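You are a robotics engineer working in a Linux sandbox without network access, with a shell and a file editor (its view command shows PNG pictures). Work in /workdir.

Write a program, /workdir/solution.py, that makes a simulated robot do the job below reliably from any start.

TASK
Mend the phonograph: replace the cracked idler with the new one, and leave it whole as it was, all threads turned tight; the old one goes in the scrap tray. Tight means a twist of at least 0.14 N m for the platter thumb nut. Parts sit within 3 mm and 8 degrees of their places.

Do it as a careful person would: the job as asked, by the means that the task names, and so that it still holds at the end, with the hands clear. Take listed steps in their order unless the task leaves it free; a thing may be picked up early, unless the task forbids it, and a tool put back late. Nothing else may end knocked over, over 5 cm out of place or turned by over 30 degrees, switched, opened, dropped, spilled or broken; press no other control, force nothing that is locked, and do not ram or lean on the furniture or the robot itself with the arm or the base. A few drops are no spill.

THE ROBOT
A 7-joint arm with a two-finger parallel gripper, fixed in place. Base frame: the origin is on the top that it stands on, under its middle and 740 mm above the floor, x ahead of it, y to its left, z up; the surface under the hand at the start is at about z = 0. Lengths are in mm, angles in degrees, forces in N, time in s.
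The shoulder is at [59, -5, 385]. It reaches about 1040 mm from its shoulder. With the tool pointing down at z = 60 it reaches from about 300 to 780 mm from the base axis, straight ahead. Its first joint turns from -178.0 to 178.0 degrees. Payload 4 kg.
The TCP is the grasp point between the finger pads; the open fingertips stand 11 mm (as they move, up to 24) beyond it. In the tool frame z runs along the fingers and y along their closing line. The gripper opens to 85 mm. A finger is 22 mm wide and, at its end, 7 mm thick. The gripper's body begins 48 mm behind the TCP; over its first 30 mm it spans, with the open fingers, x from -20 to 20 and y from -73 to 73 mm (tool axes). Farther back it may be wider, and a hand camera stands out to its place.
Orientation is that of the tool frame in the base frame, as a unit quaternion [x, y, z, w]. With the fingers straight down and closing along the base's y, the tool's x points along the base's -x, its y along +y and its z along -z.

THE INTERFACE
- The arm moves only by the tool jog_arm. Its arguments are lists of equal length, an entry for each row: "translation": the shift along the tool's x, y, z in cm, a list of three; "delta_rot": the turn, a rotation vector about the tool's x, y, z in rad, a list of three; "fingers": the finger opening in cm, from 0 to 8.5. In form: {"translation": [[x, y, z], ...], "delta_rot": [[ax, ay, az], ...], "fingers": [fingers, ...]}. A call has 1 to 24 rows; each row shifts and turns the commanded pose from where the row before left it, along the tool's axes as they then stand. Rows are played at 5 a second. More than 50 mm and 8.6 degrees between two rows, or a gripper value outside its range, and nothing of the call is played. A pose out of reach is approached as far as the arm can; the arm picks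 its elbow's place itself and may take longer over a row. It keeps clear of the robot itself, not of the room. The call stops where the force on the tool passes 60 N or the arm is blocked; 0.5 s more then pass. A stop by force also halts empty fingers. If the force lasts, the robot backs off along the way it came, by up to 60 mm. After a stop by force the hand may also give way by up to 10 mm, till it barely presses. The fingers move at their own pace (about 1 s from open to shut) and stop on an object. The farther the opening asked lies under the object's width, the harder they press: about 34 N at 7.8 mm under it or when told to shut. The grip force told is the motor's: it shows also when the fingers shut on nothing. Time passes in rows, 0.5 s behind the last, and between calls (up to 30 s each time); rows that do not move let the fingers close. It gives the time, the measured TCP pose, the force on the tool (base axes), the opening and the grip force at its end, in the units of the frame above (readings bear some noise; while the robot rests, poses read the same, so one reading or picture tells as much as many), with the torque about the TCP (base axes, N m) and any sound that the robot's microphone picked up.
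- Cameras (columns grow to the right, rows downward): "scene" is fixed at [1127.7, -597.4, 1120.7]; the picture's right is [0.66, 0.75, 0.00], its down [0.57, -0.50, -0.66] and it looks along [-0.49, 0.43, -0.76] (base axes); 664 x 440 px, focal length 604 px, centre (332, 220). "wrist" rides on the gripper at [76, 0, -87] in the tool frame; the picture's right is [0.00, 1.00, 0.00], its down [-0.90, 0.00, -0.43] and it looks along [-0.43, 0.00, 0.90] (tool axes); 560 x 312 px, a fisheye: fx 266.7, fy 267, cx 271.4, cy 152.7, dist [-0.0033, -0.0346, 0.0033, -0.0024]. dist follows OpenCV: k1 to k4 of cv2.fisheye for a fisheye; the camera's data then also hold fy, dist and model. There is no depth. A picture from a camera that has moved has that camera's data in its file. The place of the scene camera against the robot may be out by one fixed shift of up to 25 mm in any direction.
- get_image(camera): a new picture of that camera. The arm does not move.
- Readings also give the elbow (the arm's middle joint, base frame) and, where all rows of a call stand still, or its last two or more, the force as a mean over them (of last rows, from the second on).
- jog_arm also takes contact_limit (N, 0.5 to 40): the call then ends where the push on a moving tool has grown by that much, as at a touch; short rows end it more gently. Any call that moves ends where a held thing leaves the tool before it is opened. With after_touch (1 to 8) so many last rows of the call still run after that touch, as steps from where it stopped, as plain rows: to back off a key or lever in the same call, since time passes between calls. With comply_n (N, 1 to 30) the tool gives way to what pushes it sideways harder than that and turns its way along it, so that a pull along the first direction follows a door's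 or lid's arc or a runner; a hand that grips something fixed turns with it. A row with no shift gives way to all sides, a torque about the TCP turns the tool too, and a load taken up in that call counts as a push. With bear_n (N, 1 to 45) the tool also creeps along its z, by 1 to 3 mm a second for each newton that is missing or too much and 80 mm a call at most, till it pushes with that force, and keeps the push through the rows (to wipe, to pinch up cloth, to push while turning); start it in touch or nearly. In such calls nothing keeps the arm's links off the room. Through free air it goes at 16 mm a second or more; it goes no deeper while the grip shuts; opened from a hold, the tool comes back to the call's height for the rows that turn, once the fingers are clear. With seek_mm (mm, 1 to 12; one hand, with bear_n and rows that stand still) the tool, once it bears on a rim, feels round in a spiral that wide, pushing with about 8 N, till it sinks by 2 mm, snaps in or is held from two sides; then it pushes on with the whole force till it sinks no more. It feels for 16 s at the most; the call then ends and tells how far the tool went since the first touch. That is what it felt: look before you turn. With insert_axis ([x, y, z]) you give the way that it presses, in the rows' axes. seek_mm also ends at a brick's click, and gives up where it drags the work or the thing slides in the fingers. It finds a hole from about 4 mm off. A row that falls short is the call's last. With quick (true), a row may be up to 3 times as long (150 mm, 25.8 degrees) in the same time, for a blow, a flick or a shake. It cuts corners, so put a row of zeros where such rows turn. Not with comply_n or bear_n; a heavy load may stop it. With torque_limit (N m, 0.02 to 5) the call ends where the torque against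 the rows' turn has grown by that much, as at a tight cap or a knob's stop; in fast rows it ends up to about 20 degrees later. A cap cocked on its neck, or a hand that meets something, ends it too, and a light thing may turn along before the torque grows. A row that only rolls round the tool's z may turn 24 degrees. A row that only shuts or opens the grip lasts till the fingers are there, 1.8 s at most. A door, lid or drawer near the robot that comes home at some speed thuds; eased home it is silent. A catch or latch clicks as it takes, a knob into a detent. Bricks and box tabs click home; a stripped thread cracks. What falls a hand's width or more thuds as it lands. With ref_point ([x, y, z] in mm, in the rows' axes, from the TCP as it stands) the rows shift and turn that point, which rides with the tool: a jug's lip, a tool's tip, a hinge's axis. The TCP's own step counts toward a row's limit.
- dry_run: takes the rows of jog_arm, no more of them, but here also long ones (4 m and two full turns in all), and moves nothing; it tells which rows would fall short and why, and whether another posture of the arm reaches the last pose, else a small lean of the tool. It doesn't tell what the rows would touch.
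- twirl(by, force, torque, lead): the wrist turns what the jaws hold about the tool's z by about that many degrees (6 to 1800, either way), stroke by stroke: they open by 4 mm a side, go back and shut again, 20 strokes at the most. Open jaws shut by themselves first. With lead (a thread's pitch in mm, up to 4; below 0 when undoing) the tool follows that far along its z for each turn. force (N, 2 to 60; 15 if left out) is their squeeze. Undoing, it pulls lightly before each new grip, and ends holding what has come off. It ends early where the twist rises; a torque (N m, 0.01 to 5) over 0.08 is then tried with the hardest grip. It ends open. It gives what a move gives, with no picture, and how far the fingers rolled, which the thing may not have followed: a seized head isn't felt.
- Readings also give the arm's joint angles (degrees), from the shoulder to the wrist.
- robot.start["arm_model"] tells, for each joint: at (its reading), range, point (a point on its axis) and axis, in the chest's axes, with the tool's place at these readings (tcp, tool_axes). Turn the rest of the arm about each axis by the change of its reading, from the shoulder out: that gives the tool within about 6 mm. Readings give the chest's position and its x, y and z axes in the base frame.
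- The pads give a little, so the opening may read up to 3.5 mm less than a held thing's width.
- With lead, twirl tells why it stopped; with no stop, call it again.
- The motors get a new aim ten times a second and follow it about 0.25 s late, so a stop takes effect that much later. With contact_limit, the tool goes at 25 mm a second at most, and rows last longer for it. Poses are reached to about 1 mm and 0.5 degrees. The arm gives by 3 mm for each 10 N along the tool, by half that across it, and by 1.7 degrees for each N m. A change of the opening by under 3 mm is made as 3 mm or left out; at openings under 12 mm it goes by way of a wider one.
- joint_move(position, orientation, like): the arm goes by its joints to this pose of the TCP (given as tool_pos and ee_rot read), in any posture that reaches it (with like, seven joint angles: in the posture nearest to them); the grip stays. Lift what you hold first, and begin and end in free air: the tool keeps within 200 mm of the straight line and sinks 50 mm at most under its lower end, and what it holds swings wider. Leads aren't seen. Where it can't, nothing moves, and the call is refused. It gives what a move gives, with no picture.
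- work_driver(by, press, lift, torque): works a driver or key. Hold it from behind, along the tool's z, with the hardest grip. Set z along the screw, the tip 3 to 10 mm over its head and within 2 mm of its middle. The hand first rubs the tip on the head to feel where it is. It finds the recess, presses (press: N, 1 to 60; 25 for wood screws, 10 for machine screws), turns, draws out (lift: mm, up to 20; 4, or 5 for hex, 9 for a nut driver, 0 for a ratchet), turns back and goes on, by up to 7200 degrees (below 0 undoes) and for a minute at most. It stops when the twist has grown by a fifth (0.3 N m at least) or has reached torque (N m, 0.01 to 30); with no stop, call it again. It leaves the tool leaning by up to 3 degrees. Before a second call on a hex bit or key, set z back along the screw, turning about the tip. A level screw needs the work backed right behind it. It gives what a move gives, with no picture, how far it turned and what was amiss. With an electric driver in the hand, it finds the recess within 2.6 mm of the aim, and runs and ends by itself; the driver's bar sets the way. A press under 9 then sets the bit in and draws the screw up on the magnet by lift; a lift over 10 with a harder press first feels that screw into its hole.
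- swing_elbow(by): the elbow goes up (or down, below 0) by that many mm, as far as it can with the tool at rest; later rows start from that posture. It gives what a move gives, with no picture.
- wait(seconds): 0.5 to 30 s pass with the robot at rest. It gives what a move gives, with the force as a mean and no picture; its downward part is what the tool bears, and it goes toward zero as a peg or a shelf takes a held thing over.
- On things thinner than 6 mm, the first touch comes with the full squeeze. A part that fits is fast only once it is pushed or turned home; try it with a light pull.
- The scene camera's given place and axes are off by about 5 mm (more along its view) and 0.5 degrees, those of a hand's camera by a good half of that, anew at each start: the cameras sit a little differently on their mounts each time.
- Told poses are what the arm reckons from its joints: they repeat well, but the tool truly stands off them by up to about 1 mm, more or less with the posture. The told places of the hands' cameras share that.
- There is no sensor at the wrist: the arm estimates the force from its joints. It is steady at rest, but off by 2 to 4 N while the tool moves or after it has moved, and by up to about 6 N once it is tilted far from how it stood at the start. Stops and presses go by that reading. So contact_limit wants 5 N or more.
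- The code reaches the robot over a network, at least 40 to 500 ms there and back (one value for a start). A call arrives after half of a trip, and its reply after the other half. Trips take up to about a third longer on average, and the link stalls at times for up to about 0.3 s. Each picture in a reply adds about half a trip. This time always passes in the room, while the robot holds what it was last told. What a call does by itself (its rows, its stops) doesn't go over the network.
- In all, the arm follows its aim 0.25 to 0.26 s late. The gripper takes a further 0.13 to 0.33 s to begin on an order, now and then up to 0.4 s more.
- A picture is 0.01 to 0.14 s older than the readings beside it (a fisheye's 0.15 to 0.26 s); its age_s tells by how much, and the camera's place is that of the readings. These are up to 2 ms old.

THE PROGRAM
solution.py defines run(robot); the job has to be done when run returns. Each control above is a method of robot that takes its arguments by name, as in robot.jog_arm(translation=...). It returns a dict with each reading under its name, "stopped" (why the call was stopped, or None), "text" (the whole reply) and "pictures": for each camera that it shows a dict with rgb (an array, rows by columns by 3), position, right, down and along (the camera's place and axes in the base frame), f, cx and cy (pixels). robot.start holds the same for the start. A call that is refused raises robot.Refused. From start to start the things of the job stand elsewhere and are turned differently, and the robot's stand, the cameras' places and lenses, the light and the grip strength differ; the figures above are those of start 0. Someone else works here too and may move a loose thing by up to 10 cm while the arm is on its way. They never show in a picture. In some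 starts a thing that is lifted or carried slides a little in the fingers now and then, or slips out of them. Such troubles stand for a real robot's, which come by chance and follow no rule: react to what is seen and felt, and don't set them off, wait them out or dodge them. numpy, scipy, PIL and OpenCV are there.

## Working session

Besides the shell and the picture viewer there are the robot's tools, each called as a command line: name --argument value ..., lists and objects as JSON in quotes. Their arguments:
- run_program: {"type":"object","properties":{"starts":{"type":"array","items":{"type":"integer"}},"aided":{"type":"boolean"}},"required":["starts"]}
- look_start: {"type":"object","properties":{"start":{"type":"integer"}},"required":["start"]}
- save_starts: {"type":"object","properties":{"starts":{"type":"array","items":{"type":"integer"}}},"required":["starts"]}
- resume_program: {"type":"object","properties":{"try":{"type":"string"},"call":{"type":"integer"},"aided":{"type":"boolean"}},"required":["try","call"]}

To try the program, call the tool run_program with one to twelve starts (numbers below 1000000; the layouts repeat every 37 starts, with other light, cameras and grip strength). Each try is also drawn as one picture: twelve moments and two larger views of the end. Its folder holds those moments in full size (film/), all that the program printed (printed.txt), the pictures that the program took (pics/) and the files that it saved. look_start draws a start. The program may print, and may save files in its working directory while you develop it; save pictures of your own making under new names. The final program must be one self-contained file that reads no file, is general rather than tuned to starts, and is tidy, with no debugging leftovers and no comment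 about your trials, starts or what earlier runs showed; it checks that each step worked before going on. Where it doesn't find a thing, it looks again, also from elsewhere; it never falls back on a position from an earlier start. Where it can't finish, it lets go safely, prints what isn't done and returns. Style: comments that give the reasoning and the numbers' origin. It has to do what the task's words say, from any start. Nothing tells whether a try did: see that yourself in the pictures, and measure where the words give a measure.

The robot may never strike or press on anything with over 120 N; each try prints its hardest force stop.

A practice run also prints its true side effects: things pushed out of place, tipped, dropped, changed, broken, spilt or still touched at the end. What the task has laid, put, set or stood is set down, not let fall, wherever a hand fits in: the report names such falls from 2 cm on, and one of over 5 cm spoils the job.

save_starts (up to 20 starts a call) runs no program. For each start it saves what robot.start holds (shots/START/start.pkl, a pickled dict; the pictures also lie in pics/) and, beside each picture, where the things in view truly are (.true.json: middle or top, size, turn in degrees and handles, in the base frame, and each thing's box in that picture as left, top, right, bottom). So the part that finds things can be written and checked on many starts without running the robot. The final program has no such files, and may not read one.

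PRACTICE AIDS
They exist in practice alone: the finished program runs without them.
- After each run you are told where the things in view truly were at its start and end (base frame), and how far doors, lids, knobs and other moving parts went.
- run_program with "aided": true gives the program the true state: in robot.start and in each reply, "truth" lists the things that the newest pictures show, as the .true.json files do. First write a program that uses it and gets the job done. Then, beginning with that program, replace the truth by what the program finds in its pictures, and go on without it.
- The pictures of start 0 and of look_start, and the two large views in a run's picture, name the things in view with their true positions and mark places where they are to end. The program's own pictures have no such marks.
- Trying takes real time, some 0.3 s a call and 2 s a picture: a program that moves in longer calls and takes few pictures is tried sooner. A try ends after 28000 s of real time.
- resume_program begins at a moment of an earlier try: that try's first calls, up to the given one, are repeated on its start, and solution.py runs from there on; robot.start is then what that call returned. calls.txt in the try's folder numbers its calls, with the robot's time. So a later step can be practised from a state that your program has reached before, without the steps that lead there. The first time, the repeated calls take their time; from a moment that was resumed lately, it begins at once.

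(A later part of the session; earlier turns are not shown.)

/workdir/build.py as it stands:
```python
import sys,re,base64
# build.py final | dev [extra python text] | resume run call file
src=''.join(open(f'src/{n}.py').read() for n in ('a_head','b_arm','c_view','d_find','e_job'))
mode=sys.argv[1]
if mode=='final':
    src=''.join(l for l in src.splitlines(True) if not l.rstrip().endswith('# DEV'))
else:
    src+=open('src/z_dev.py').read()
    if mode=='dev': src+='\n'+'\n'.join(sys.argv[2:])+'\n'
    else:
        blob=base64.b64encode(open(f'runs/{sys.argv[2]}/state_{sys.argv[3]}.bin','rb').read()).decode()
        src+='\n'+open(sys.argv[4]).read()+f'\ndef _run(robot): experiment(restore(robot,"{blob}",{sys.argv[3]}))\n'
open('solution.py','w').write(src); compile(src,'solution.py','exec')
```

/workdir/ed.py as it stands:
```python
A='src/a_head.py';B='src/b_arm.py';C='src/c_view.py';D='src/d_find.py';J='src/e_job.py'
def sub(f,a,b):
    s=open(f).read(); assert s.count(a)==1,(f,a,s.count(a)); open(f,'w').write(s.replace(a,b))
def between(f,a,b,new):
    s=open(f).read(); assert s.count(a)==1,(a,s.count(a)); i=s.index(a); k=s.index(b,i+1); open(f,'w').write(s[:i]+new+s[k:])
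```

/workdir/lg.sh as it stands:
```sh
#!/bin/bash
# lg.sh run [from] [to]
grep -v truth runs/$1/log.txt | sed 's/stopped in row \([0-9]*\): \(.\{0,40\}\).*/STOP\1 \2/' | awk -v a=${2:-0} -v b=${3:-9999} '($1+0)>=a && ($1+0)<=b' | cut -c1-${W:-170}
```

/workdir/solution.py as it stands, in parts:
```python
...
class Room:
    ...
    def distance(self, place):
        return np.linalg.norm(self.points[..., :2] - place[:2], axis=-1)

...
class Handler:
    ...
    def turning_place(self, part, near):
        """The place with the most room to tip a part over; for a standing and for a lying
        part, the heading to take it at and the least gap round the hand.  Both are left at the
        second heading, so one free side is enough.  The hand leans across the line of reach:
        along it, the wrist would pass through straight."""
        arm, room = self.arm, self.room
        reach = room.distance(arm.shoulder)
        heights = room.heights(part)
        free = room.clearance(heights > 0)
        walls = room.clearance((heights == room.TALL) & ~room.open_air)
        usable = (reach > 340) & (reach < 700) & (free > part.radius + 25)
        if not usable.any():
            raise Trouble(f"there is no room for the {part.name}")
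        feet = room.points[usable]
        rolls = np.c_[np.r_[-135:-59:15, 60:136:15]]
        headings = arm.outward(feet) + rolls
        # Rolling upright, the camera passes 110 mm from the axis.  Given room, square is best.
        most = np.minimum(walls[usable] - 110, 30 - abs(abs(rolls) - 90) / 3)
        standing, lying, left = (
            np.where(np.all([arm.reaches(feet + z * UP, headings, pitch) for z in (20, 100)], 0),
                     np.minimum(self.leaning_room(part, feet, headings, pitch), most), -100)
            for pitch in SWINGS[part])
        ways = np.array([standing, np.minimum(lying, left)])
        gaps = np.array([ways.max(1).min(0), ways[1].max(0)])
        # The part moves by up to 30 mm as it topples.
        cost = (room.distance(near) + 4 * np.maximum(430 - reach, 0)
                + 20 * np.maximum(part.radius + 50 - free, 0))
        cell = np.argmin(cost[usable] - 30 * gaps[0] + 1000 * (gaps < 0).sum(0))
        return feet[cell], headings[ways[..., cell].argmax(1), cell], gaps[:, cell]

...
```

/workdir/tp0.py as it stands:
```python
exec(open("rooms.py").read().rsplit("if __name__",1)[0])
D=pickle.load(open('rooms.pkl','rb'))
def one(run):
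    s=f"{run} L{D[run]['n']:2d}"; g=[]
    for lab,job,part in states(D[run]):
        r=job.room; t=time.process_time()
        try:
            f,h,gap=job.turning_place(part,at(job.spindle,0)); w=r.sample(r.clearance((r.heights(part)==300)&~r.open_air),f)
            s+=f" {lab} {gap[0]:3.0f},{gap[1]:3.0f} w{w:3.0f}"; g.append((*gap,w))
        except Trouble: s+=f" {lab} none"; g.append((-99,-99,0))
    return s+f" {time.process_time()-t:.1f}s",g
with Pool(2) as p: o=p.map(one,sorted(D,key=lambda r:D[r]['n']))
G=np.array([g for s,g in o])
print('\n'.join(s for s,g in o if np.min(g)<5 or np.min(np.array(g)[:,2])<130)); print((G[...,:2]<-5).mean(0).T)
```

```bash
cd /workdir && python build.py final; for s in 17 2 14 6 30 28; do echo "== $s"; grep -E "STATE|TROUBLE|turning place|tip over|tipped|probe|HEARD|STOPPED" runs/067_start$s/log.txt | cut -c1-140; cat runs/067_start$s/printed.txt; done
```

```text
== 17
109 turning place [625.0, -160.0, 0.0] [90.0, -90.0] [30.0, 30.0] 295.0
121 tip over [0.11, -0.3, -0.2] 27.5 [-57.5, 96.7, -58.0, 47.2, 12.8, 72.5, 112.0]
127 tipped [-0.64, -0.05, 0.23] 27.5 [-36.2, 72.0, -6.4, 65.1, -29.8, 57.7, -52.6]
131 STATE quarter 0 thumb nut ([623.0, -161.0, 14.0], 90)
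138 tip over [-0.77, -0.23, 0.36] 27.5 [2.9, 66.6, 22.4, 73.7, -8.3, 44.3, -92.9]
144 tipped [0.07, -0.22, -0.97] 27.5 [-36.7, 72.4, -7.8, 64.9, -28.9, 57.6, -53.2]
149 STATE quarter 1 thumb nut ([622.0, -170.0, 9.0], 180)
169 turning place [625.0, -170.0, 0.0] [90.0, -90.0] [30.0, 30.0] 305.0
183 probe [626.25, -168.75, 0.0] 27.5
192 tip over [0.42, -0.2, 0.4] 27.5 [-56.7, 94.5, -51.6, 47.0, 5.6, 71.7, 114.8]
198 tipped [-0.29, 0.25, 0.33] 27.5 [-34.7, 72.1, -1.3, 64.3, -35.7, 59.8, -49.9]
211 probe [627.5, -169.25, 0.0] 16.8
220 tip over [-0.06, -0.08, 0.16] 27.5 [5.1, 68.4, 29.1, 72.0, -16.9, 46.4, -87.6]
226 tipped [-0.57, 0.29, 0.53] 27.5 [-33.5, 72.0, -0.1, 64.2, -36.7, 60.1, -49.9]
239 probe [627.0, -183.75, 0.0] 27.5
254 STATE set right thumb nut ([620.0, -15.0, 9.0], 0)
280 HEARD jog_arm heard: pop
293 turning place [505.0, -265.0, 0.0] [90.0, -90.0] [30.0, 30.0] 405.0
305 tip over [-0.49, 0.18, -0.03] 16.0 [-76.3, 82.3, -44.0, 74.9, 5.9, 51.9, 112.8]
311 tipped [0.53, 0.14, 0.14] 16.0 [-38.7, 62.3, 11.8, 86.8, -46.2, 47.9, -39.2]
316 STATE quarter 0 cap ([500.0, -268.0, 8.0], 90)
323 tip over [-0.22, 0.77, 0.54] 16.5 [7.3, 69.5, 42.5, 88.7, -24.8, 39.5, -86.6]
329 tipped [-0.08, -0.46, 0.14] 16.0 [-39.5, 62.3, 10.9, 86.9, -45.3, 47.8, -39.5]
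333 STATE quarter 1 cap ([495.0, -276.0, 6.0], 180)
353 turning place [505.0, -265.0, 0.0] [90.0, -90.0] [30.0, 30.0] 405.0
367 probe [506.5, -265.0, 0.0] 16.0
376 tip over [-0.05, 0.14, -0.23] 16.0 [-72.5, 79.2, -35.6, 74.9, -5.8, 51.9, 121.2]
382 tipped [0.06, 0.11, 0.04] 16.0 [-32.5, 63.8, 22.5, 86.9, -56.3, 54.2, -33.5]
395 probe [503.5, -274.0, 0.0] 10.8
404 tip over [-0.22, 0.27, 0.04] 16.0 [10.9, 74.0, 52.0, 87.5, -38.0, 44.3, -76.7]
410 tipped [-0.18, 0.14, -0.16] 16.0 [-31.2, 64.8, 26.1, 86.0, -58.7, 56.9, -31.9]
424 probe [497.5, -281.5, 0.0] 15.5
428 STATE set right cap ([497.0, -282.0, 6.0], 0)
435 turning place [295.0, -250.0, 0.0] [90.0, -90.0] [29.24, 29.24] 213.6
448 tip over [0.08, 0.24, 0.13] 43.5 [-113.8, 85.5, -44.2, 100.4, 10.7, 43.4, 122.0]
455 tipped [-0.06, -0.32, 10.64] 43.5 [-68.3, 58.1, 9.7, 115.8, -61.1, 43.3, -3.2]
460 STATE quarter 0 new idler ([295.0, -253.0, 22.0], 90)
467 tip over [0.4, 0.16, 0.4] 43.2 [-13.5, 56.4, 28.6, 124.3, -51.3, 11.5, -54.9]
473 tipped [0.16, 0.12, -0.26] 43.2 [-68.2, 59.4, 7.1, 116.3, -62.9, 40.2, -2.8]
478 STATE quarter 1 new idler ([284.0, -263.0, 6.0], 180)
499 turning place [295.0, -250.0, 0.0] [90.0, -90.0] [29.24, 29.24] 213.6
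514 probe [295.5, -249.5, 0.0] 0.0
516 TROUBLE the new idler cannot be tipped over where it is
== 2
110 turning place [675.0, 30.0, 0.0] [90.0, 135.0] [15.0, 15.0] 190.0
122 tip over [0.06, -0.03, 0.2] 27.9 [-33.9, 97.8, -57.5, 37.3, 11.0, 77.3, 112.3]
128 tipped [0.01, 0.31, 0.83] 27.9 [19.1, 63.2, 2.0, 92.8, 77.7, 27.3, 47.5]
133 STATE quarter 0 thumb nut ([677.0, 33.0, 14.0], 90)
140 tip over [-0.04, -0.03, 0.16] 27.3 [-14.6, 81.9, -43.9, 44.7, 35.3, 74.3, 124.9]
146 tipped [0.03, -0.33, 0.03] 27.3 [16.8, 63.6, -1.0, 91.6, 78.3, 29.6, 48.6]
151 STATE quarter 1 thumb nut ([665.0, 40.0, 9.0], 180)
171 turning place [675.0, 30.0, 0.0] [90.0, 135.0] [15.0, 15.0] 190.0
185 probe [676.25, 29.5, 0.0] 27.6
194 tip over [-0.09, -0.51, -0.6] 27.6 [-34.3, 99.3, -61.8, 36.2, 15.3, 78.3, 111.1]
200 tipped [-0.14, 0.03, 0.33] 27.6 [11.5, 64.0, -9.9, 92.2, 85.4, 36.2, 45.7]
213 probe [672.25, 30.75, 0.0] 16.7
222 tip over [-0.49, 0.62, 0.56] 27.6 [-16.5, 82.8, -48.8, 46.3, 40.1, 75.0, 122.6]
228 tipped [-0.02, 0.12, 0.73] 27.6 [10.4, 64.1, -11.3, 92.4, 86.6, 37.1, 45.6]
241 probe [663.0, 33.75, 0.0] 27.6
245 STATE set right thumb nut ([662.0, 34.0, 9.0], 0)
272 HEARD jog_arm heard: pop
286 turning place [730.0, 0.0, 0.0] [90.0, 90.0] [30.0, 30.0] 220.0
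299 tip over [-0.21, -0.53, 0.07] 16.1 [-26.3, 97.4, -59.0, 21.2, 18.2, 82.6, 108.0]
305 tipped [-0.91, 0.05, -0.96] 16.1 [4.2, 80.5, -25.0, 41.6, 50.6, 72.6, 58.4]
310 STATE quarter 0 cap ([734.0, 2.0, 8.0], 90)
317 tip over [-0.2, 0.24, -0.26] 16.1 [-23.7, 86.5, -49.9, 39.1, 27.8, 67.9, 92.6]
323 tipped [-0.1, 0.35, -0.06] 16.1 [4.0, 81.1, -25.8, 39.8, 50.9, 73.4, 59.5]
327 STATE quarter 1 cap ([737.0, 13.0, 6.0], 180)
348 turning place [730.0, 0.0, 0.0] [90.0, 90.0] [30.0, 30.0] 220.0
362 probe [730.0, 0.0, 0.0] 16.1
371 tip over [0.1, -0.22, -0.23] 16.1 [-26.0, 97.1, -56.7, 21.0, 16.0, 82.6, 108.3]
377 tipped [0.1, 0.45, -0.56] 16.1 [4.9, 80.0, -22.0, 41.4, 47.1, 71.7, 59.9]
391 probe [733.0, 4.5, 0.0] 10.8
400 tip over [0.2, 0.34, -0.06] 15.5 [-22.5, 84.8, -43.6, 39.8, 20.9, 66.5, 94.8]
406 tipped [0.3, 0.05, 0.34] 15.5 [6.4, 79.9, -17.6, 40.3, 43.0, 71.1, 61.3]
419 probe [733.0, 12.0, 0.0] 16.1
423 STATE set right cap ([733.0, 13.0, 6.0], 0)
430 turning place [335.0, -200.0, 0.0] [90.0, -90.0] [29.24, 29.24] 229.4
444 tip over [-0.0, -0.14, 0.13] 44.0 [-111.3, 96.4, -59.5, 100.6, 36.5, 50.4, 100.1]
451 tipped [0.25, -0.47, 11.34] 44.0 [-80.7, 61.1, -22.5, 115.7, -20.3, 24.2, -39.8]
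456 STATE quarter 0 new idler ([332.0, -200.0, 22.0], 90)
463 tip over [-0.64, 0.37, -0.0] 43.7 [-9.3, 54.2, 18.9, 125.6, -5.9, 5.8, -99.0]
469 tipped [-0.09, 0.12, -0.26] 43.7 [-80.7, 63.4, -23.8, 117.0, -20.8, 20.5, -39.2]
474 STATE quarter 1 new idler ([323.0, -213.0, 6.0], 180)
495 turning place [335.0, -200.0, 0.0] [90.0, -90.0] [29.24, 29.24] 229.4
509 probe [335.5, -199.5, 0.0] 43.7
518 tip over [-0.26, -0.29, 0.43] 43.7 [-106.8, 89.3, -50.0, 101.3, 21.6, 44.5, 113.0]
525 tipped [-0.31, 0.27, 11.14] 43.7 [-65.6, 57.7, -1.1, 116.9, -53.9, 35.1, -9.0]
538 probe [330.5, -203.0, 0.0] 11.5
547 tip over [0.26, 0.17, 0.5] 43.1 [-5.2, 55.5, 25.7, 125.7, -48.7, 8.8, -55.9]
553 tipped [0.21, 0.42, -0.16] 43.1 [-61.8, 59.3, 2.6, 117.3, -60.3, 36.5, -3.4]
566 probe [322.75, -213.5, 0.0] 43.1
570 STATE set right new idler ([323.0, -214.0, 6.0], 0)
== 14
108 turning place [585.0, 325.0, 0.0] [90.0, -90.0] [30.0, 30.0] 382.43
120 tip over [-0.02, -0.75, 0.2] 27.5 [-5.1, 99.0, -61.1, 36.1, 14.8, 78.4, 111.3]
126 tipped [-0.09, -0.12, 0.73] 27.5 [9.2, 76.1, -14.5, 55.7, -20.0, 60.7, -60.8]
130 STATE quarter 0 thumb nut ([584.0, 324.0, 14.0], 90)
137 tip over [-0.56, -0.08, -0.04] 27.5 [45.6, 68.7, 14.4, 65.0, 2.0, 49.3, -99.6]
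143 tipped [-0.65, -0.06, -0.67] 27.5 [9.3, 76.0, -15.2, 56.5, -19.4, 59.9, -61.2]
147 STATE quarter 1 thumb nut ([595.0, 310.0, 9.0], 180)
191 turning place [585.0, 325.0, 0.0] [90.0, -90.0] [30.0, 30.0] 382.43
205 probe [584.5, 326.25, 0.0] 27.2
214 tip over [-0.5, 0.19, 0.1] 27.2 [-3.7, 96.3, -51.0, 36.9, 4.0, 77.2, 114.9]
220 tipped [0.03, -0.08, 0.03] 27.2 [14.8, 75.0, -0.9, 56.2, -34.8, 63.8, -53.7]
233 probe [584.0, 325.75, 0.0] 16.3
242 tip over [0.04, 0.17, -0.24] 27.2 [51.4, 70.5, 27.4, 65.0, -14.1, 50.3, -90.0]
248 tipped [-0.35, -0.01, -0.07] 27.2 [15.3, 75.1, -0.6, 56.3, -35.2, 64.1, -53.6]
261 probe [592.25, 314.75, 0.0] 27.9
265 STATE set right thumb nut ([592.0, 314.0, 9.0], 0)
291 HEARD jog_arm heard: pop
304 turning place [450.0, 190.0, 0.0] [90.0, -90.0] [30.0, 30.0] 335.0
316 tip over [-0.19, 0.3, 0.17] 16.0 [-31.7, 84.5, -52.8, 91.7, 24.1, 45.1, 101.7]
322 tipped [0.28, -0.28, 0.04] 16.0 [6.3, 57.5, -2.9, 103.9, -38.6, 31.8, -36.7]
327 STATE quarter 0 cap ([450.0, 184.0, 8.0], 90)
334 tip over [-0.4, 0.1, -0.46] 16.0 [66.5, 63.7, 36.5, 105.8, -20.2, 26.5, -90.9]
340 tipped [-0.32, 0.02, 1.14] 16.0 [5.8, 57.3, -3.4, 104.5, -38.3, 31.3, -36.5]
344 STATE quarter 1 cap ([458.0, 174.0, 6.0], 180)
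364 turning place [455.0, 180.0, 0.0] [90.0, -90.0] [30.0, 30.0] 340.0
378 probe [455.0, 180.0, 0.0] 16.0
387 tip over [-0.13, -0.98, -0.33] 16.0 [-30.1, 80.3, -45.4, 92.4, 12.0, 42.1, 111.9]
393 tipped [-0.12, -0.19, 0.04] 16.0 [14.1, 57.8, 10.9, 104.2, -54.3, 39.7, -24.1]
406 probe [458.0, 174.0, 0.0] 10.9
415 tip over [-0.4, -0.35, -0.36] 16.0 [69.9, 67.7, 45.9, 105.5, -38.0, 31.1, -74.7]
421 tipped [-0.74, 0.76, -0.06] 16.0 [16.8, 58.1, 15.2, 104.4, -58.0, 42.3, -21.3]
434 probe [461.0, 168.0, 0.0] 16.0
438 STATE set right cap ([460.0, 168.0, 6.0], 0)
445 turning place [520.0, 265.0, 0.0] [90.0, -90.0] [29.85, 29.85] 378.71
457 tip over [0.11, -0.27, 0.13] 43.9 [-13.9, 87.1, -38.7, 64.5, -8.0, 62.6, 124.9]
464 tipped [-0.0, -0.01, 10.84] 43.9 [20.5, 66.9, 17.9, 80.2, -56.0, 62.7, -31.9]
468 STATE quarter 0 new idler ([522.0, 264.0, 22.0], 90)
475 tip over [-0.08, -0.07, -0.1] 43.2 [61.3, 67.7, 41.8, 87.5, -37.4, 41.1, -70.9]
481 tipped [-0.52, -0.69, 0.04] 43.2 [20.4, 67.8, 15.9, 80.2, -55.7, 60.7, -32.2]
485 STATE quarter 1 new idler ([532.0, 247.0, 6.0], 180)
505 turning place [515.0, 260.0, 0.0] [90.0, -90.0] [30.0, 30.0] 379.11
520 probe [515.5, 260.5, 0.0] 43.5
529 tip over [-0.27, 0.1, -0.37] 43.5 [-16.3, 88.3, -43.1, 66.1, -2.3, 61.3, 121.8]
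536 tipped [0.04, -0.44, 10.14] 43.5 [18.1, 66.2, 14.3, 81.3, -53.2, 60.3, -32.3]
549 probe [521.0, 255.5, 0.0] 11.6
558 tip over [0.23, 0.33, -0.5] 43.2 [60.5, 67.2, 40.9, 88.5, -36.3, 39.9, -70.9]
564 tipped [0.89, 0.11, -0.46] 43.2 [19.9, 67.7, 16.2, 80.7, -55.7, 60.8, -31.4]
577 probe [527.0, 242.25, 0.0] 43.5
581 STATE set right new idler ([528.0, 243.0, 6.0], 0)
== 6
110 turning place [640.0, -45.0, 0.0] [90.0, -90.0] [30.0, 30.0] 374.07
122 tip over [0.25, -0.74, 0.2] 27.5 [-46.3, 95.0, -54.4, 49.4, 9.1, 70.7, 113.2]
128 tipped [-0.29, 0.29, 0.93] 27.5 [-22.9, 71.5, -2.0, 66.0, -34.8, 59.0, -49.7]
132 STATE quarter 0 thumb nut ([643.0, -45.0, 14.0], 90)
139 tip over [0.04, -0.41, -0.14] 27.5 [16.7, 67.3, 26.9, 74.1, -14.2, 44.5, -89.1]
145 tipped [-0.42, -0.26, -0.17] 27.5 [-22.9, 71.6, -2.8, 65.9, -34.2, 58.4, -50.3]
149 STATE quarter 1 thumb nut ([641.0, -56.0, 9.0], 180)
193 turning place [640.0, -55.0, 0.0] [90.0, -90.0] [30.0, 30.0] 383.96
207 probe [641.25, -57.25, 0.0] 27.5
216 tip over [0.08, -0.3, -0.0] 27.5 [-44.8, 92.3, -44.9, 48.5, -1.6, 71.3, 118.7]
222 tipped [-0.22, 0.52, -0.47] 27.5 [-19.3, 71.8, 8.3, 65.5, -45.0, 63.4, -44.4]
235 probe [640.75, -57.75, 0.0] 16.8
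244 tip over [0.1, 0.14, -0.34] 27.2 [20.7, 70.1, 38.1, 74.4, -28.7, 47.4, -79.2]
250 tipped [-0.89, -0.33, -0.37] 27.2 [-17.6, 71.5, 11.0, 66.8, -48.1, 63.6, -43.0]
263 probe [645.5, -72.25, 0.0] 27.2
267 STATE set right thumb nut ([644.0, -72.0, 9.0], 0)
293 HEARD jog_arm heard: pop
307 turning place [700.0, -20.0, 0.0] [-90.0, -90.0] [30.0, 30.0] 354.3
319 tip over [-0.44, -0.56, -0.33] 16.0 [31.1, 90.5, 51.4, 39.0, -11.2, 74.3, -107.5]
325 tipped [-0.15, -0.05, -0.26] 16.0 [-8.1, 74.1, 15.3, 53.6, -41.9, 65.0, -56.4]
330 STATE quarter 0 cap ([700.0, -26.0, 8.0], 90)
337 tip over [-0.03, -0.04, 0.04] 16.0 [25.1, 78.7, 42.2, 54.6, -19.9, 59.5, -92.5]
343 tipped [-0.52, 0.45, -0.06] 15.7 [-8.0, 74.2, 16.0, 53.5, -42.6, 65.6, -55.7]
347 STATE quarter 1 cap ([701.0, -37.0, 6.0], 180)
367 turning place [705.0, -35.0, 0.0] [-90.0, -90.0] [30.0, 30.0] 369.9
381 probe [706.5, -35.0, 0.0] 16.0
390 tip over [0.09, -0.06, 0.17] 16.0 [29.8, 92.0, 56.0, 36.8, -15.8, 75.8, -105.7]
396 tipped [0.16, -0.87, -0.36] 16.0 [-7.2, 75.6, 21.9, 51.3, -47.9, 68.4, -55.2]
409 probe [705.0, -42.5, 0.0] 10.9
418 tip over [-0.23, -0.04, 0.04] 16.0 [24.6, 80.7, 48.0, 52.7, -26.5, 62.0, -89.5]
424 tipped [-0.34, -0.47, -0.36] 16.0 [-7.5, 75.6, 22.0, 51.6, -48.2, 68.5, -54.4]
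438 probe [705.0, -54.5, 0.0] 16.0
442 STATE set right cap ([706.0, -55.0, 6.0], 0)
449 turning place [585.0, -100.0, 0.0] [90.0, -75.0] [25.0, 25.0] 423.59
462 tip over [0.38, -0.69, 0.33] 43.5 [-55.7, 88.7, -43.0, 63.1, -2.6, 63.2, 121.6]
469 tipped [-0.43, -0.51, 10.84] 43.5 [-22.1, 70.4, 12.5, 67.6, -42.2, 69.5, -32.5]
473 STATE quarter 0 new idler ([583.0, -102.0, 22.0], 90)
480 tip over [0.13, 0.05, 0.4] 43.2 [16.9, 63.7, 33.2, 91.6, -28.6, 31.4, -61.7]
486 tipped [-0.04, 0.13, -0.06] 43.2 [-21.7, 70.8, 11.3, 69.3, -42.5, 67.2, -32.1]
490 STATE quarter 1 new idler ([585.0, -118.0, 6.0], 180)
510 turning place [585.0, -100.0, 0.0] [90.0, -75.0] [25.0, 25.0] 423.59
524 probe [585.5, -99.5, 0.0] 44.0
533 tip over [0.17, 0.33, 0.63] 44.0 [-54.4, 87.6, -39.4, 63.4, -7.4, 63.1, 124.5]
540 tipped [0.07, -0.19, 9.54] 44.0 [-20.4, 71.1, 16.0, 67.1, -45.5, 71.4, -31.1]
553 probe [591.0, -103.0, 0.0] 12.0
562 tip over [0.03, 0.35, 0.2] 43.2 [19.0, 65.7, 38.0, 90.0, -35.9, 34.6, -56.3]
568 tipped [-0.24, -0.07, 0.04] 43.2 [-19.1, 71.9, 16.3, 67.1, -46.3, 70.3, -31.5]
581 probe [591.5, -113.5, 0.0] 43.5
585 STATE set right new idler ([591.0, -114.0, 6.0], 0)
== 30
110 turning place [365.0, -240.0, 0.0] [90.0, -90.0] [30.0, 30.0] 271.15
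123 tip over [-0.08, 0.28, 0.5] 27.6 [-107.0, 95.0, -59.5, 93.0, 30.4, 51.9, 103.2]
129 tipped [0.07, 0.08, 0.03] 27.6 [-75.4, 62.3, -16.8, 107.2, -28.7, 31.0, -35.6]
134 STATE quarter 0 thumb nut ([364.0, -241.0, 14.0], 90)
141 tip over [-0.2, 0.39, 0.56] 27.6 [-10.9, 55.4, 23.0, 116.5, -17.5, 14.8, -86.2]
147 tipped [-0.31, 0.69, -0.27] 27.6 [-75.8, 62.3, -18.3, 107.9, -26.9, 29.4, -37.5]
151 STATE quarter 1 thumb nut ([356.0, -246.0, 9.0], 180)
196 turning place [365.0, -240.0, 0.0] [90.0, -90.0] [30.0, 30.0] 271.15
210 probe [362.75, -242.25, 0.0] 28.1
219 tip over [0.05, -0.05, -0.1] 28.1 [-103.3, 88.8, -50.1, 93.1, 16.1, 48.3, 115.3]
225 tipped [-0.19, -0.35, -0.07] 28.1 [-61.5, 60.0, 3.8, 108.1, -54.2, 41.9, -13.8]
238 probe [367.5, -249.75, 0.0] 16.9
247 tip over [0.5, -0.16, -0.04] 27.6 [-3.7, 59.0, 34.7, 115.2, -45.0, 20.8, -60.2]
253 tipped [-0.01, -0.26, -0.57] 27.6 [-56.4, 60.6, 10.1, 106.8, -58.9, 46.8, -11.7]
266 probe [363.5, -257.25, 0.0] 27.6
270 STATE set right thumb nut ([361.0, -257.0, 9.0], 0)
296 HEARD jog_arm heard: pop
310 turning place [295.0, -250.0, 0.0] [90.0, -90.0] [30.0, 30.0] 213.6
323 tip over [-0.18, -0.28, -0.13] 16.1 [-108.4, 77.0, -40.9, 108.1, 11.6, 32.8, 117.1]
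329 tipped [0.44, -0.04, 0.34] 16.1 [-61.4, 55.1, 10.0, 121.0, -68.1, 32.1, -2.0]
333 STATE quarter 0 cap ([292.0, -248.0, 8.0], 90)
340 tip over [0.04, -0.37, -0.16] 16.1 [3.6, 63.8, 41.2, 122.2, -47.4, 19.3, -67.8]
346 tipped [-0.25, 0.12, -0.26] 16.1 [-63.6, 54.9, 6.6, 121.6, -66.7, 29.4, -3.3]
351 STATE quarter 1 cap ([286.0, -252.0, 6.0], 180)
371 turning place [295.0, -250.0, 0.0] [90.0, -90.0] [30.0, 30.0] 213.6
385 probe [293.5, -250.0, 0.0] 15.6
394 tip over [0.0, -0.41, 0.57] 15.6 [-104.6, 73.5, -34.3, 108.4, -2.6, 32.2, 130.0]
400 tipped [0.02, -0.48, 0.34] 15.6 [-52.8, 56.8, 22.1, 121.2, -74.4, 41.6, 2.8]
414 probe [293.5, -260.5, 0.0] 10.9
423 tip over [-0.06, 0.53, 0.94] 15.6 [4.0, 65.3, 44.4, 121.0, -51.6, 21.9, -63.2]
429 tipped [0.05, 0.02, -0.16] 15.6 [-56.6, 56.2, 17.2, 119.5, -70.3, 38.4, -0.9]
442 probe [289.0, -263.5, 0.0] 15.6
446 STATE set right cap ([290.0, -264.0, 6.0], 0)
454 turning place [665.0, -230.0, 0.0] [-90.0, -90.0] [30.0, 30.0] 390.0
466 tip over [-0.28, 0.15, 0.43] 43.9 [10.9, 99.6, 63.5, 22.8, -15.1, 87.1, -111.3]
473 tipped [-0.53, -0.11, 10.94] 43.9 [-29.6, 78.8, 21.6, 46.2, -54.7, 76.6, -51.3]
478 STATE quarter 0 new idler ([662.0, -231.0, 22.0], 90)
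485 tip over [-0.16, 0.49, -0.0] 43.2 [2.7, 77.1, 44.5, 57.0, -33.9, 58.9, -80.4]
491 tipped [0.05, -0.47, -0.36] 43.2 [-29.3, 79.2, 19.7, 47.6, -54.2, 74.5, -50.5]
495 STATE quarter 1 new idler ([659.0, -245.0, 6.0], 180)
515 TROUBLE the fingers missed the fallen new idler
== 28
109 turning place [650.0, -150.0, 0.0] [90.0, -90.0] [30.0, 30.0] 402.52
122 tip over [-0.24, -0.23, 0.3] 27.5 [-52.7, 98.5, -61.0, 39.7, 14.9, 76.4, 111.1]
128 tipped [0.77, -0.46, 0.63] 27.5 [-37.2, 75.4, -14.7, 57.8, -20.0, 59.5, -60.4]
132 STATE quarter 0 thumb nut ([654.0, -152.0, 14.0], 90)
139 tip over [0.02, -0.12, 0.36] 27.5 [-0.2, 68.3, 14.9, 66.0, 1.4, 48.5, -99.0]
145 tipped [0.11, -0.15, -0.27] 27.5 [-36.6, 75.7, -14.4, 56.9, -20.2, 60.0, -60.2]
150 STATE quarter 1 thumb nut ([653.0, -165.0, 9.0], 180)
194 turning place [650.0, -150.0, 0.0] [90.0, -90.0] [30.0, 30.0] 402.52
208 probe [647.75, -157.5, 0.0] 27.2
217 tip over [-0.22, -0.1, 0.6] 27.5 [-51.8, 96.4, -52.6, 38.7, 6.0, 77.0, 114.8]
223 tipped [0.38, 0.47, 0.23] 27.5 [-33.0, 74.6, -2.7, 57.4, -32.5, 63.3, -53.3]
236 probe [649.0, -158.0, 0.0] 16.8
245 tip over [-0.38, 0.08, -0.04] 27.2 [4.8, 69.6, 26.9, 67.2, -13.6, 48.8, -89.4]
251 tipped [-0.09, 0.05, -0.37] 27.2 [-32.1, 74.5, -1.8, 57.7, -33.5, 63.2, -53.1]
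264 probe [648.5, -165.5, 0.0] 27.5
268 STATE set right thumb nut ([647.0, -165.0, 9.0], 0)
294 HEARD jog_arm heard: pop
308 turning place [665.0, -95.0, 0.0] [90.0, -105.0] [24.72, 24.72] 350.0
322 tip over [-0.03, -0.15, -0.43] 15.6 [-44.3, 88.9, -46.8, 48.5, 7.1, 66.7, 109.9]
329 tipped [0.17, -0.63, -0.26] 15.6 [-19.8, 66.8, 4.4, 72.3, -38.7, 46.9, -64.3]
334 STATE quarter 0 cap ([659.0, -98.0, 8.0], 90)
341 tip over [0.34, 0.83, -0.46] 16.0 [15.2, 77.1, 35.0, 54.2, -13.3, 64.5, -109.7]
347 tipped [0.13, -0.39, 0.14] 16.0 [-20.4, 66.3, 3.3, 73.5, -37.5, 46.0, -64.2]
352 STATE quarter 1 cap ([655.0, -108.0, 6.0], 180)
396 turning place [660.0, -105.0, 0.0] [90.0, -105.0] [24.72, 24.72] 359.24
410 probe [660.0, -106.5, 0.0] 15.6
419 tip over [-0.67, 0.13, 0.47] 16.0 [-46.8, 89.5, -50.3, 49.8, 11.5, 66.5, 107.9]
426 tipped [0.12, 0.06, -0.16] 16.0 [-23.1, 66.5, 0.2, 73.1, -33.8, 44.9, -66.5]
439 probe [658.5, -112.5, 0.0] 10.9
448 tip over [-0.03, 0.16, 0.04] 15.6 [13.0, 76.7, 32.7, 53.9, -10.5, 64.3, -110.7]
454 tipped [0.12, -0.78, -0.36] 15.6 [-23.0, 66.5, 0.6, 73.0, -34.1, 45.0, -66.3]
467 probe [655.5, -120.0, 0.0] 16.0
471 STATE set right cap ([657.0, -120.0, 6.0], 0)
478 turning place [380.0, -135.0, 0.0] [90.0, -90.0] [30.0, 30.0] 265.0
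491 tip over [-0.27, 0.41, 0.33] 44.0 [-95.6, 93.6, -56.3, 99.8, 31.0, 48.2, 104.5]
498 tipped [-0.21, 0.24, 11.24] 44.0 [-62.0, 59.5, -15.3, 115.0, -34.4, 27.6, -27.2]
502 STATE quarter 0 new idler ([379.0, -137.0, 22.0], 90)
509 tip over [-0.33, -0.52, 0.6] 43.2 [4.7, 54.5, 21.2, 124.1, -21.0, 7.6, -83.5]
515 tipped [0.26, -0.01, -0.06] 43.2 [-61.3, 61.4, -16.4, 115.3, -35.3, 25.0, -27.1]
519 STATE quarter 1 new idler []
540 turning place [380.0, -135.0, 0.0] [90.0, -90.0] [30.0, 30.0] 265.0
554 probe [377.75, -137.25, 0.0] 43.5
563 tip over [-0.03, 0.07, 0.43] 43.5 [-89.3, 85.1, -43.4, 99.8, 9.3, 44.0, 123.7]
570 tipped [-0.18, -0.0, 11.04] 43.5 [-43.7, 58.2, 10.9, 115.5, -61.6, 44.3, -3.1]
583 probe [374.25, -140.75, 0.0] 11.6
592 tip over [-0.18, 0.33, -0.1] 43.2 [10.2, 56.7, 29.5, 125.2, -59.3, 11.4, -46.0]
598 tipped [-0.49, -0.36, -0.26] 43.2 [-39.4, 60.4, 15.4, 116.1, -67.5, 47.1, 1.6]
612 probe [369.25, -151.25, 0.0] 43.5
616 STATE set right new idler ([370.0, -152.0, 6.0], 0)
```

```bash
cd /workdir && W=230 ./lg.sh 067_start17 478 520; echo; W=230 ./lg.sh 067_start30 495 520; sed -n '506,516p' runs/067_start17/trace.txt | cut -c1-260; echo; sed -n '506,516p' runs/067_start30/trace.txt | cut -c1-260; grep -E "^(49[0-9]|50[0-9]|51[0-9]) +truth" runs/067_start17/log.txt | grep -o "^[0-9]*\|'new', 'idler'\], \[[^]]*\], [0-9]*" | paste -s | cut -c1-900
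```

```text
478 STATE quarter 1 new idler ([284.0, -263.0, 6.0], 180)
478 == upset t= 905.4
491 marks new idler 4.58 [285.75, -261.25, 0.0] 0.15 [549.75, -264.0, 32.0] 0.06 [324.25, -151.25, 58.0] 0.0 [-3.0, -528.0, 63.0]
491 found new idler 4.58 [285.75, -261.25, 0.0] [0.0, 0.0, 1.0]
497 salvage new idler [285.75, -261.25, 0.0] [0.0, 0.0, 1.0] -45.0 0 0.0 short 0.2 44.0
498 lift 11.8 True [286.2, -261.3, 36.6] 12.2 [0.7, -1.0, -0.5] 0 44.0
499 turning place [295.0, -250.0, 0.0] [90.0, -90.0] [29.24, 29.24] 213.6
501 lower new idler [295.33, -249.74, 0.2] [3.3, 0.4, 4.4] 44.0 STOP13 the force on the tool changed by as much
510 marks new idler 5.17 [295.5, -249.5, 0.0] 0.0 [235.0, -310.0, 58.0]
514 probe [295.5, -249.5, 0.0] 0.0
516 TROUBLE the new idler cannot be tipped over where it is
516 == trouble t= 983.8

495 STATE quarter 1 new idler ([659.0, -245.0, 6.0], 180)
495 == upset t= 965.6
509 marks new idler 2.87 [657.75, -244.75, 0.0] 0.06 [844.75, 27.5, 32.0] 0.42 [594.5, -44.0, 58.0] 0.0 [349.75, -110.0, 63.0]
509 found new idler 2.87 [657.75, -244.75, 0.0] [0.0, 0.0, 1.0]
515 salvage new idler [657.75, -244.75, 0.0] [0.0, 0.0, 1.0] -45.0 0 0.0 short 0.1 0.0
515 TROUBLE the fingers missed the fallen new idler
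515 == trouble t= 1004.9

491	'new', 'idler'], [284.0, -263.0, 6.0], 180	495	'new', 'idler'], [284.0, -263.0, 6.0], 180	506	'new', 'idler'], [295.0, -250.0, 6.0], 180	508	'new', 'idler'], [295.0, -250.0, 6.0], 180	510	'new', 'idler'], [295.0, -250.0, 6.0], 180	517	'new', 'idler'], [297.0, -249.0, 6.0], 180
```

```bash
cd /workdir && grep -E "^(50[2-9]|51[0-9]) " runs/067_start17/trace.txt | cut -c1-290; grep -E "^51[0-9] " runs/067_start30/trace.txt | cut -c1-200;  grep -E "^(50[0-9]|51[0-9]) +truth" runs/067_start30/log.txt | grep -o "^[0-9]*\|'new', 'idler'\], \[[^]]*\], [0-9]*" | paste -s | cut -c1-900
```

```text
502 jog_arm t=952.1 p=[295.3, -249.8, 24.4] j=[-32.1, 52.8, 20.4, 126.5, -81.0, 16.5, -11.1] e=[342.2, -183.9, 638.0] f=[3.1, 0.2, 4.0] m=[0.01, 0.4, 0.14] w=59.5 g=0.1 
503 jog_arm t=953.3 p=[294.2, -249.8, 79.5] j=[-24.5, 45.5, 31.7, 127.6, -63.8, 24.9, -27.1] e=[333.0, -130.9, 677.0] f=[2.2, 0.9, 1.5] m=[-0.08, 0.3, -0.02] w=59.5 g=0.1 
504 jog_arm t=956.7 p=[295.3, -250.5, 129.8] j=[-33.4, 34.5, 18.5, 126.4, -27.8, 22.7, 27.8] e=[256.9, -137.1, 729.9] f=[1.2, -0.8, -0.7] m=[0.19, 0.02, -0.06] w=59.5 g=0.0 
505 jog_arm t=960.6 p=[295.2, -250.1, 129.9] j=[-13.5, 41.5, 47.7, 127.2, -56.6, 36.1, -53.2] e=[333.0, -72.9, 697.0] f=[1.0, 0.7, 0.1] m=[-0.09, 0.19, 0.0] w=59.5 g=0.1 
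507 jog_arm t=964.7 p=[295.8, -250.1, 129.6] j=[-32.2, 34.7, 19.6, 126.4, -28.3, 23.0, 28.0] e=[260.9, -134.4, 729.9] f=[0.3, 0.9, 0.9] m=[-0.07, 0.17, 0.07] w=59.5 g=0.0 
509 jog_arm t=968.8 p=[295.1, -250.1, 129.6] j=[-52.3, 34.3, -7.1, 125.6, 11.2, 20.7, 99.1] e=[199.9, -190.1, 732.8] f=[1.2, -0.2, 1.0] m=[0.09, 0.2, 0.04] w=59.5 g=0.1 
511 jog_arm t=973.0 p=[295.2, -249.4, 69.1] j=[-40.1, 43.8, 9.4, 127.1, -35.1, 11.5, 34.5] e=[280.1, -192.0, 688.0] f=[2.0, 0.6, 0.8] m=[0.11, 0.34, 0.07] w=59.5 g=0.0 
512 jog_arm t=976.7 p=[295.4, -249.6, 30.3] j=[-44.9, 50.3, 2.9, 126.4, -36.0, 4.1, 35.8] e=[286.1, -232.0, 654.0] f=[0.8, -0.6, 2.6] m=[0.33, 0.1, -0.01] w=59.5 g=0.0 stopped in row 15: the force on the tool changed by as much as was asked; the commanded pose now lies on the row's line, a
513 jog_arm t=977.5 p=[295.3, -249.5, 32.7] j=[-44.5, 49.8, 3.4, 126.4, -36.0, 4.5, 35.7] e=[286.0, -228.9, 656.0] f=[1.3, 0.9, 0.8] m=[0.12, 0.12, -0.02] w=59.5 g=0.0 
514 jog_arm t=980.0 p=[295.4, -250.1, 35.5] j=[-44.0, 49.4, 4.1, 126.3, -35.9, 5.4, 35.5] e=[286.2, -226.0, 658.0] f=[0.3, 1.7, 11.1] m=[0.0, 0.27, -0.09] w=0.0 g=33.1 
515 jog_arm t=982.6 p=[295.3, -249.9, 35.9] j=[-44.0, 49.3, 4.2, 126.3, -35.9, 5.6, 35.5] e=[286.0, -226.0, 659.0] f=[0.5, 1.0, 1.5] m=[-0.02, 0.13, -0.1] w=56.8 g=0.0 
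516 jog_arm t=983.8 p=[295.8, -249.0, 88.4] j=[-37.7, 40.9, 12.5, 127.0, -33.2, 15.3, 32.6] e=[274.9, -173.0, 702.0] f=[0.3, 0.2, 0.3] m=[0.13, -0.04, -0.03] w=56.8 g=0.0 
518 jog_arm t=985.7 p=[295.7, -249.0, 88.0] j=[-37.7, 40.9, 12.5, 126.9, -33.2, 15.3, 32.6] e=[275.7, -174.0, 702.1] f=[-0.2, -0.3, 0.3] m=[0.22, -0.09, -0.02] w=85.2 g=0.1 
519 jog_arm t=987.0 p=[295.8, -249.7, 199.8] j=[-25.5, 24.9, 28.3, 123.4, -20.3, 35.9, 21.2] e=[219.9, -83.0, 764.9] f=[0.9, -0.6, 1.2] m=[0.17, 0.01, -0.05] w=85.2 g=0.0 
510 jog_arm t=990.9 p=[659.9, -159.6, 230.0] j=[-24.8, 53.1, -22.9, 59.1, 19.0, 71.1, 133.4] e=[361.9, -146.0, 639.0] f=[0.1, 1.5, 0.2] m=[-0.06, -0.03, -0.14] w=60.1 g=0.1 
511 jog_arm t=996.6 p=[658.7, -241.0, 86.2] j=[-13.9, 65.5, 20.0, 58.1, -21.3, 59.7, -25.9] e=[431.0, -98.1, 557.0] f=[-0.7, 1.7, -1.7] m=[-0.14, -0.15, 0.03] w=60.1 g=0.0 
512 jog_arm t=997.9 p=[657.7, -244.1, 79.2] j=[-13.7, 66.3, 21.4, 58.2, -22.9, 59.4, -32.1] e=[434.0, -97.0, 552.2] f=[1.3, 2.0, -2.5] m=[-0.1, -0.08, -0.12] w=60.1 g=0.1 
514 jog_arm t=1002.8 p=[657.5, -244.1, 23.9] j=[-14.2, 71.4, 20.3, 57.4, -23.8, 55.0, -31.8] e=[446.0, -103.0, 517.2] f=[1.9, 1.6, -0.7] m=[-0.08, 0.1, -0.15] w=60.1 g=0.0 
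515 jog_arm t=1004.9 p=[658.2, -244.0, 24.3] j=[-14.2, 71.4, 20.3, 57.4, -23.9, 54.9, -31.8] e=[446.0, -103.0, 517.2] f=[1.8, 1.6, -0.7] m=[-0.07, 0.1, -0.16] w=0.0 g=30.2 
517 jog_arm t=1007.5 p=[658.2, -244.0, 24.2] j=[-14.1, 71.4, 20.4, 57.4, -23.9, 55.0, -32.1] e=[446.0, -103.0, 517.2] f=[1.1, 1.8, -0.2] m=[-0.14, 0.11, -0.14] w=85.3 g=0.1 
518 jog_arm t=1009.2 p=[657.3, -243.7, 200.2] j=[-13.5, 57.2, 22.6, 54.4, -20.0, 71.7, -34.6] e=[404.2, -88.9, 611.0] f=[-0.7, 2.2, -3.0] m=[-0.24, -0.23, -0.13] w=85.3 g=0.0 
500	'new', 'idler'], [659.0, -245.0, 6.0], 180	502	'new', 'idler'], [659.0, -245.0, 6.0], 180	504	'new', 'idler'], [659.0, -245.0, 6.0], 180	507	'new', 'idler'], [659.0, -245.0, 6.0], 180	509	'new', 'idler'], [659.0, -245.0, 6.0], 180	513	'new', 'idler'], [659.0, -245.0, 6.0], 180	516	'new', 'idler'], [713.0, -254.0, 6.0], 180
```

```bash
cd /workdir && cat > e1.py <<'E'
from ed import *
sub(J,'''        # The part moves by up to 30 mm as it topples.
        cost = (room.distance(near) + 4 * np.maximum(430 - reach, 0)
''','''        # The upright wrist is all but straight at 340 mm.  The part topples by up to 30 mm.
        cost = (room.distance(near) + 10 * np.maximum(430 - reach, 0)
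''')
E
python e1.py && python build.py dev && cat >> tp0.py <<'E'
E
sed -i 's/g.append((\*gap,w))/g.append((*gap,w,np.linalg.norm((f-job.arm.shoulder)[:2])))/; s/g.append((-99,-99,0))/g.append((-99,-99,0,0))/' tp0.py && echo 'print((G[...,3]<380).mean(0), (G[...,0]<10).mean(0))' >> tp0.py && python tp0.py; python build.py final; grep -n "log(\|mark(\|keep(\|traceback\|DEV" solution.py; awk 'length>100{print FILENAME": "FNR}' solution.py; sed -n '/def turning_place/,/def route/p;/def stow/,/def gauge/p' solution.py
```

```text
065_start149 L 1 nut0 -11,  1 w193 cap0 -11,-11 w170 idler  -3,  0 w113 nut1 -11,  1 w193 0.2s
062_start113 L 2 nut0  15, 15 w194 cap0  29, 29 w216 idler   0,  0 w110 nut1  15, 15 w194 0.2s
063_start117 L 6 nut0   0,  0 w160 cap0  12, 12 w124 idler  10, 15 w125 nut1   0,  0 w160 0.2s
063_start119 L 8 nut0   0,  1 w190 cap0   5, 11 w187 idler -15,-15 w145 nut1   0,  0 w144 0.2s
061_start127 L16 nut0  30, 30 w340 cap0 -10,-10 w215 idler -30,-30 w 80 nut1  30, 30 w340 0.2s
066_start164 L16 nut0  30, 30 w335 cap0 -10,-10 w224 idler -30,-30 w 81 nut1  30, 30 w335 0.2s
066_start168 L20 nut0 -10,  0 w168 cap0   7,  7 w191 idler -30,  2 w112 nut1 -10,  0 w168 0.2s
062_start102 L28 nut0  20, 20 w130 cap0  18, 18 w130 idler   0,  0 w110 nut1  20, 20 w130 0.2s
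064_start144 L33 nut0 -10,-10 w115 cap0  -5, -5 w105 idler -30,-30 w 80 nut1 -10,-10 w115 0.2s
064_start145 L34 nut0  20, 20 w131 cap0 -20,-20 w 96 idler -22,-22 w 88 nut1  20, 20 w131 0.2s
[[0.04166667 0.05555556 0.08333333 0.04166667]
 [0.01388889 0.05555556 0.06944444 0.01388889]]
[0.01388889 0.02777778 0.04166667 0.01388889] [0.06944444 0.09722222 0.16666667 0.06944444]
274:    return np.log(rgb.mean(-1))
284:    return np.log(rgb[..., 0] / rgb[..., 2])
288:    return np.log(rgb[..., 0] / rgb[..., 1])
293:    return np.log(rgb[..., 1] ** 2 / (rgb[..., 0] * rgb[..., 2]))
302:    return np.log(rgb[..., 2])
914:    def find_mark(self, views, part, near, within):
953:            score, foot = self.find_mark(views, thing, near, within)
    def turning_place(self, part, near):
        """The place with the most room to tip a part over; for a standing and for a lying
        part, the heading to take it at and the least gap round the hand.  Both are left at the
        second heading, so one free side is enough.  The hand leans across the line of reach:
        along it, the wrist would pass through straight."""
        arm, room = self.arm, self.room
        reach = room.distance(arm.shoulder)
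        heights = room.heights(part)
        free = room.clearance(heights > 0)
        walls = room.clearance((heights == room.TALL) & ~room.open_air)
        usable = (reach > 340) & (reach < 700) & (free > part.radius + 25)
        if not usable.any():
            raise Trouble(f"there is no room for the {part.name}")
        feet = room.points[usable]
        rolls = np.c_[np.r_[-135:-59:15, 60:136:15]]
        headings = arm.outward(feet) + rolls
        # Rolling upright, the camera passes 110 mm from the axis.  Given room, square is best.
        most = np.minimum(walls[usable] - 110, 30 - abs(abs(rolls) - 90) / 3)
        standing, lying, left = (
            np.where(np.all([arm.reaches(feet + z * UP, headings, pitch) for z in (20, 100)], 0),
                     np.minimum(self.leaning_room(part, feet, headings, pitch), most), -100)
            for pitch in SWINGS[part])
        ways = np.array([standing, np.minimum(lying, left)])
        gaps = np.array([ways.max(1).min(0), ways[1].max(0)])
        # The upright wrist is all but straight at 340 mm.  The part topples by up to 30 mm.
        cost = (room.distance(near) + 10 * np.maximum(430 - reach, 0)
                + 20 * np.maximum(part.radius + 50 - free, 0))
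        cell = np.argmin(cost[usable] - 30 * gaps[0] + 1000 * (gaps < 0).sum(0))
        return feet[cell], headings[ways[..., cell].argmax(1), cell], gaps[:, cell]

    def route(self, start, goal, under=None):
    def stow(self):
        """Set down a part that is held anyhow; one that is to be fitted, right way up."""
        arm, part = self.arm, self.hold.part
        if part not in SWINGS:
            return self.park()
        foot, headings, gaps = self.turning_place(part, self.held_foot())
        # A part that lay on its side is now held by its ends or across them.  Either way
        # it is put down with its axis along the heading.
        heading = headings[1]
        across = heading - 90 * np.sign(wrap(heading - arm.outward(foot)))
        self.carry(foot + 25 * UP, across if arm.width < part.width - 3 else heading)
        self.lower(-5)
        self.let_go(0)
        self.lose(part)
        for _ in range(6):
            self.untwist()
            self.travel(at(foot, 130), arm.outward(foot))
            views = self.look_round(arm.aim, (-110, 0, 110))
            score, seen, _ = self.find(views, part, foot, 60)
            self.losses[part].place = foot = seen if score >= 1 else foot
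            # Closing across the heading, the fingers measure its height if it lies.
            width = self.gauge(part, foot, across)
            lying = width < part.width - 3
            if not lying and not upside_down(views, part, foot):
                break
            if width < 6 or gaps[int(lying)] < -5:
                raise Trouble(f"the {part.name} cannot be tipped over where it is")
            self.tip_over(part, foot, lying, headings[int(lying)], heading)
        else:
            raise Trouble(f"the {part.name} does not come to stand upright")
        self.places[part] = foot
        if self.seated(PLATTER) and np.linalg.norm(foot - self.kept_free) < PLATTER.radius + 45:
            self.pick(part)
            self.park()

    def gauge(self, part, foot, heading):
```

```bash
cd /workdir && cat > e1.py <<'E'
from ed import *
sub(J,'''                + 20 * np.maximum(part.radius + 50 - free, 0))
''','''                + 20 * np.maximum(part.radius + 50 - free, 0) + 100 * np.maximum(110 - walls, 0))
''')
E
python e1.py && python build.py dev && python tp0.py; python build.py final; awk 'length>100{print FILENAME": "FNR}' solution.py; cp solution.py final_068.py; rm -rf src_068; cp -r src src_068
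```

```text
065_start149 L 1 nut0 -11,  1 w193 cap0 -11,-11 w170 idler  -3,  0 w113 nut1 -11,  1 w193 0.2s
062_start113 L 2 nut0  15, 15 w194 cap0  29, 29 w216 idler   0,  0 w110 nut1  15, 15 w194 0.2s
063_start117 L 6 nut0   0,  0 w160 cap0  12, 12 w124 idler  10, 15 w125 nut1   0,  0 w160 0.2s
063_start119 L 8 nut0   0,  1 w190 cap0   5, 11 w187 idler -15,-15 w145 nut1   0,  0 w144 0.2s
061_start127 L16 nut0  30, 30 w340 cap0 -10,-10 w215 idler -25,-25 w115 nut1  30, 30 w340 0.2s
066_start164 L16 nut0  30, 30 w335 cap0 -10,-10 w224 idler -20,-20 w115 nut1  30, 30 w335 0.2s
066_start168 L20 nut0 -10,  0 w168 cap0   7,  7 w191 idler -30,  2 w112 nut1 -10,  0 w168 0.2s
062_start102 L28 nut0  20, 20 w130 cap0  18, 18 w130 idler   0,  0 w110 nut1  20, 20 w130 0.2s
064_start144 L33 nut0 -10,-10 w115 cap0 -10,-10 w195 idler -28,-28 w121 nut1 -10,-10 w115 0.2s
064_start145 L34 nut0  20, 20 w131 cap0 -20,-20 w127 idler -20,-20 w127 nut1  20, 20 w131 0.2s
[[0.04166667 0.06944444 0.08333333 0.04166667]
 [0.01388889 0.06944444 0.06944444 0.01388889]]
[0.01388889 0.02777778 0.04166667 0.01388889] [0.06944444 0.09722222 0.16666667 0.06944444]
```

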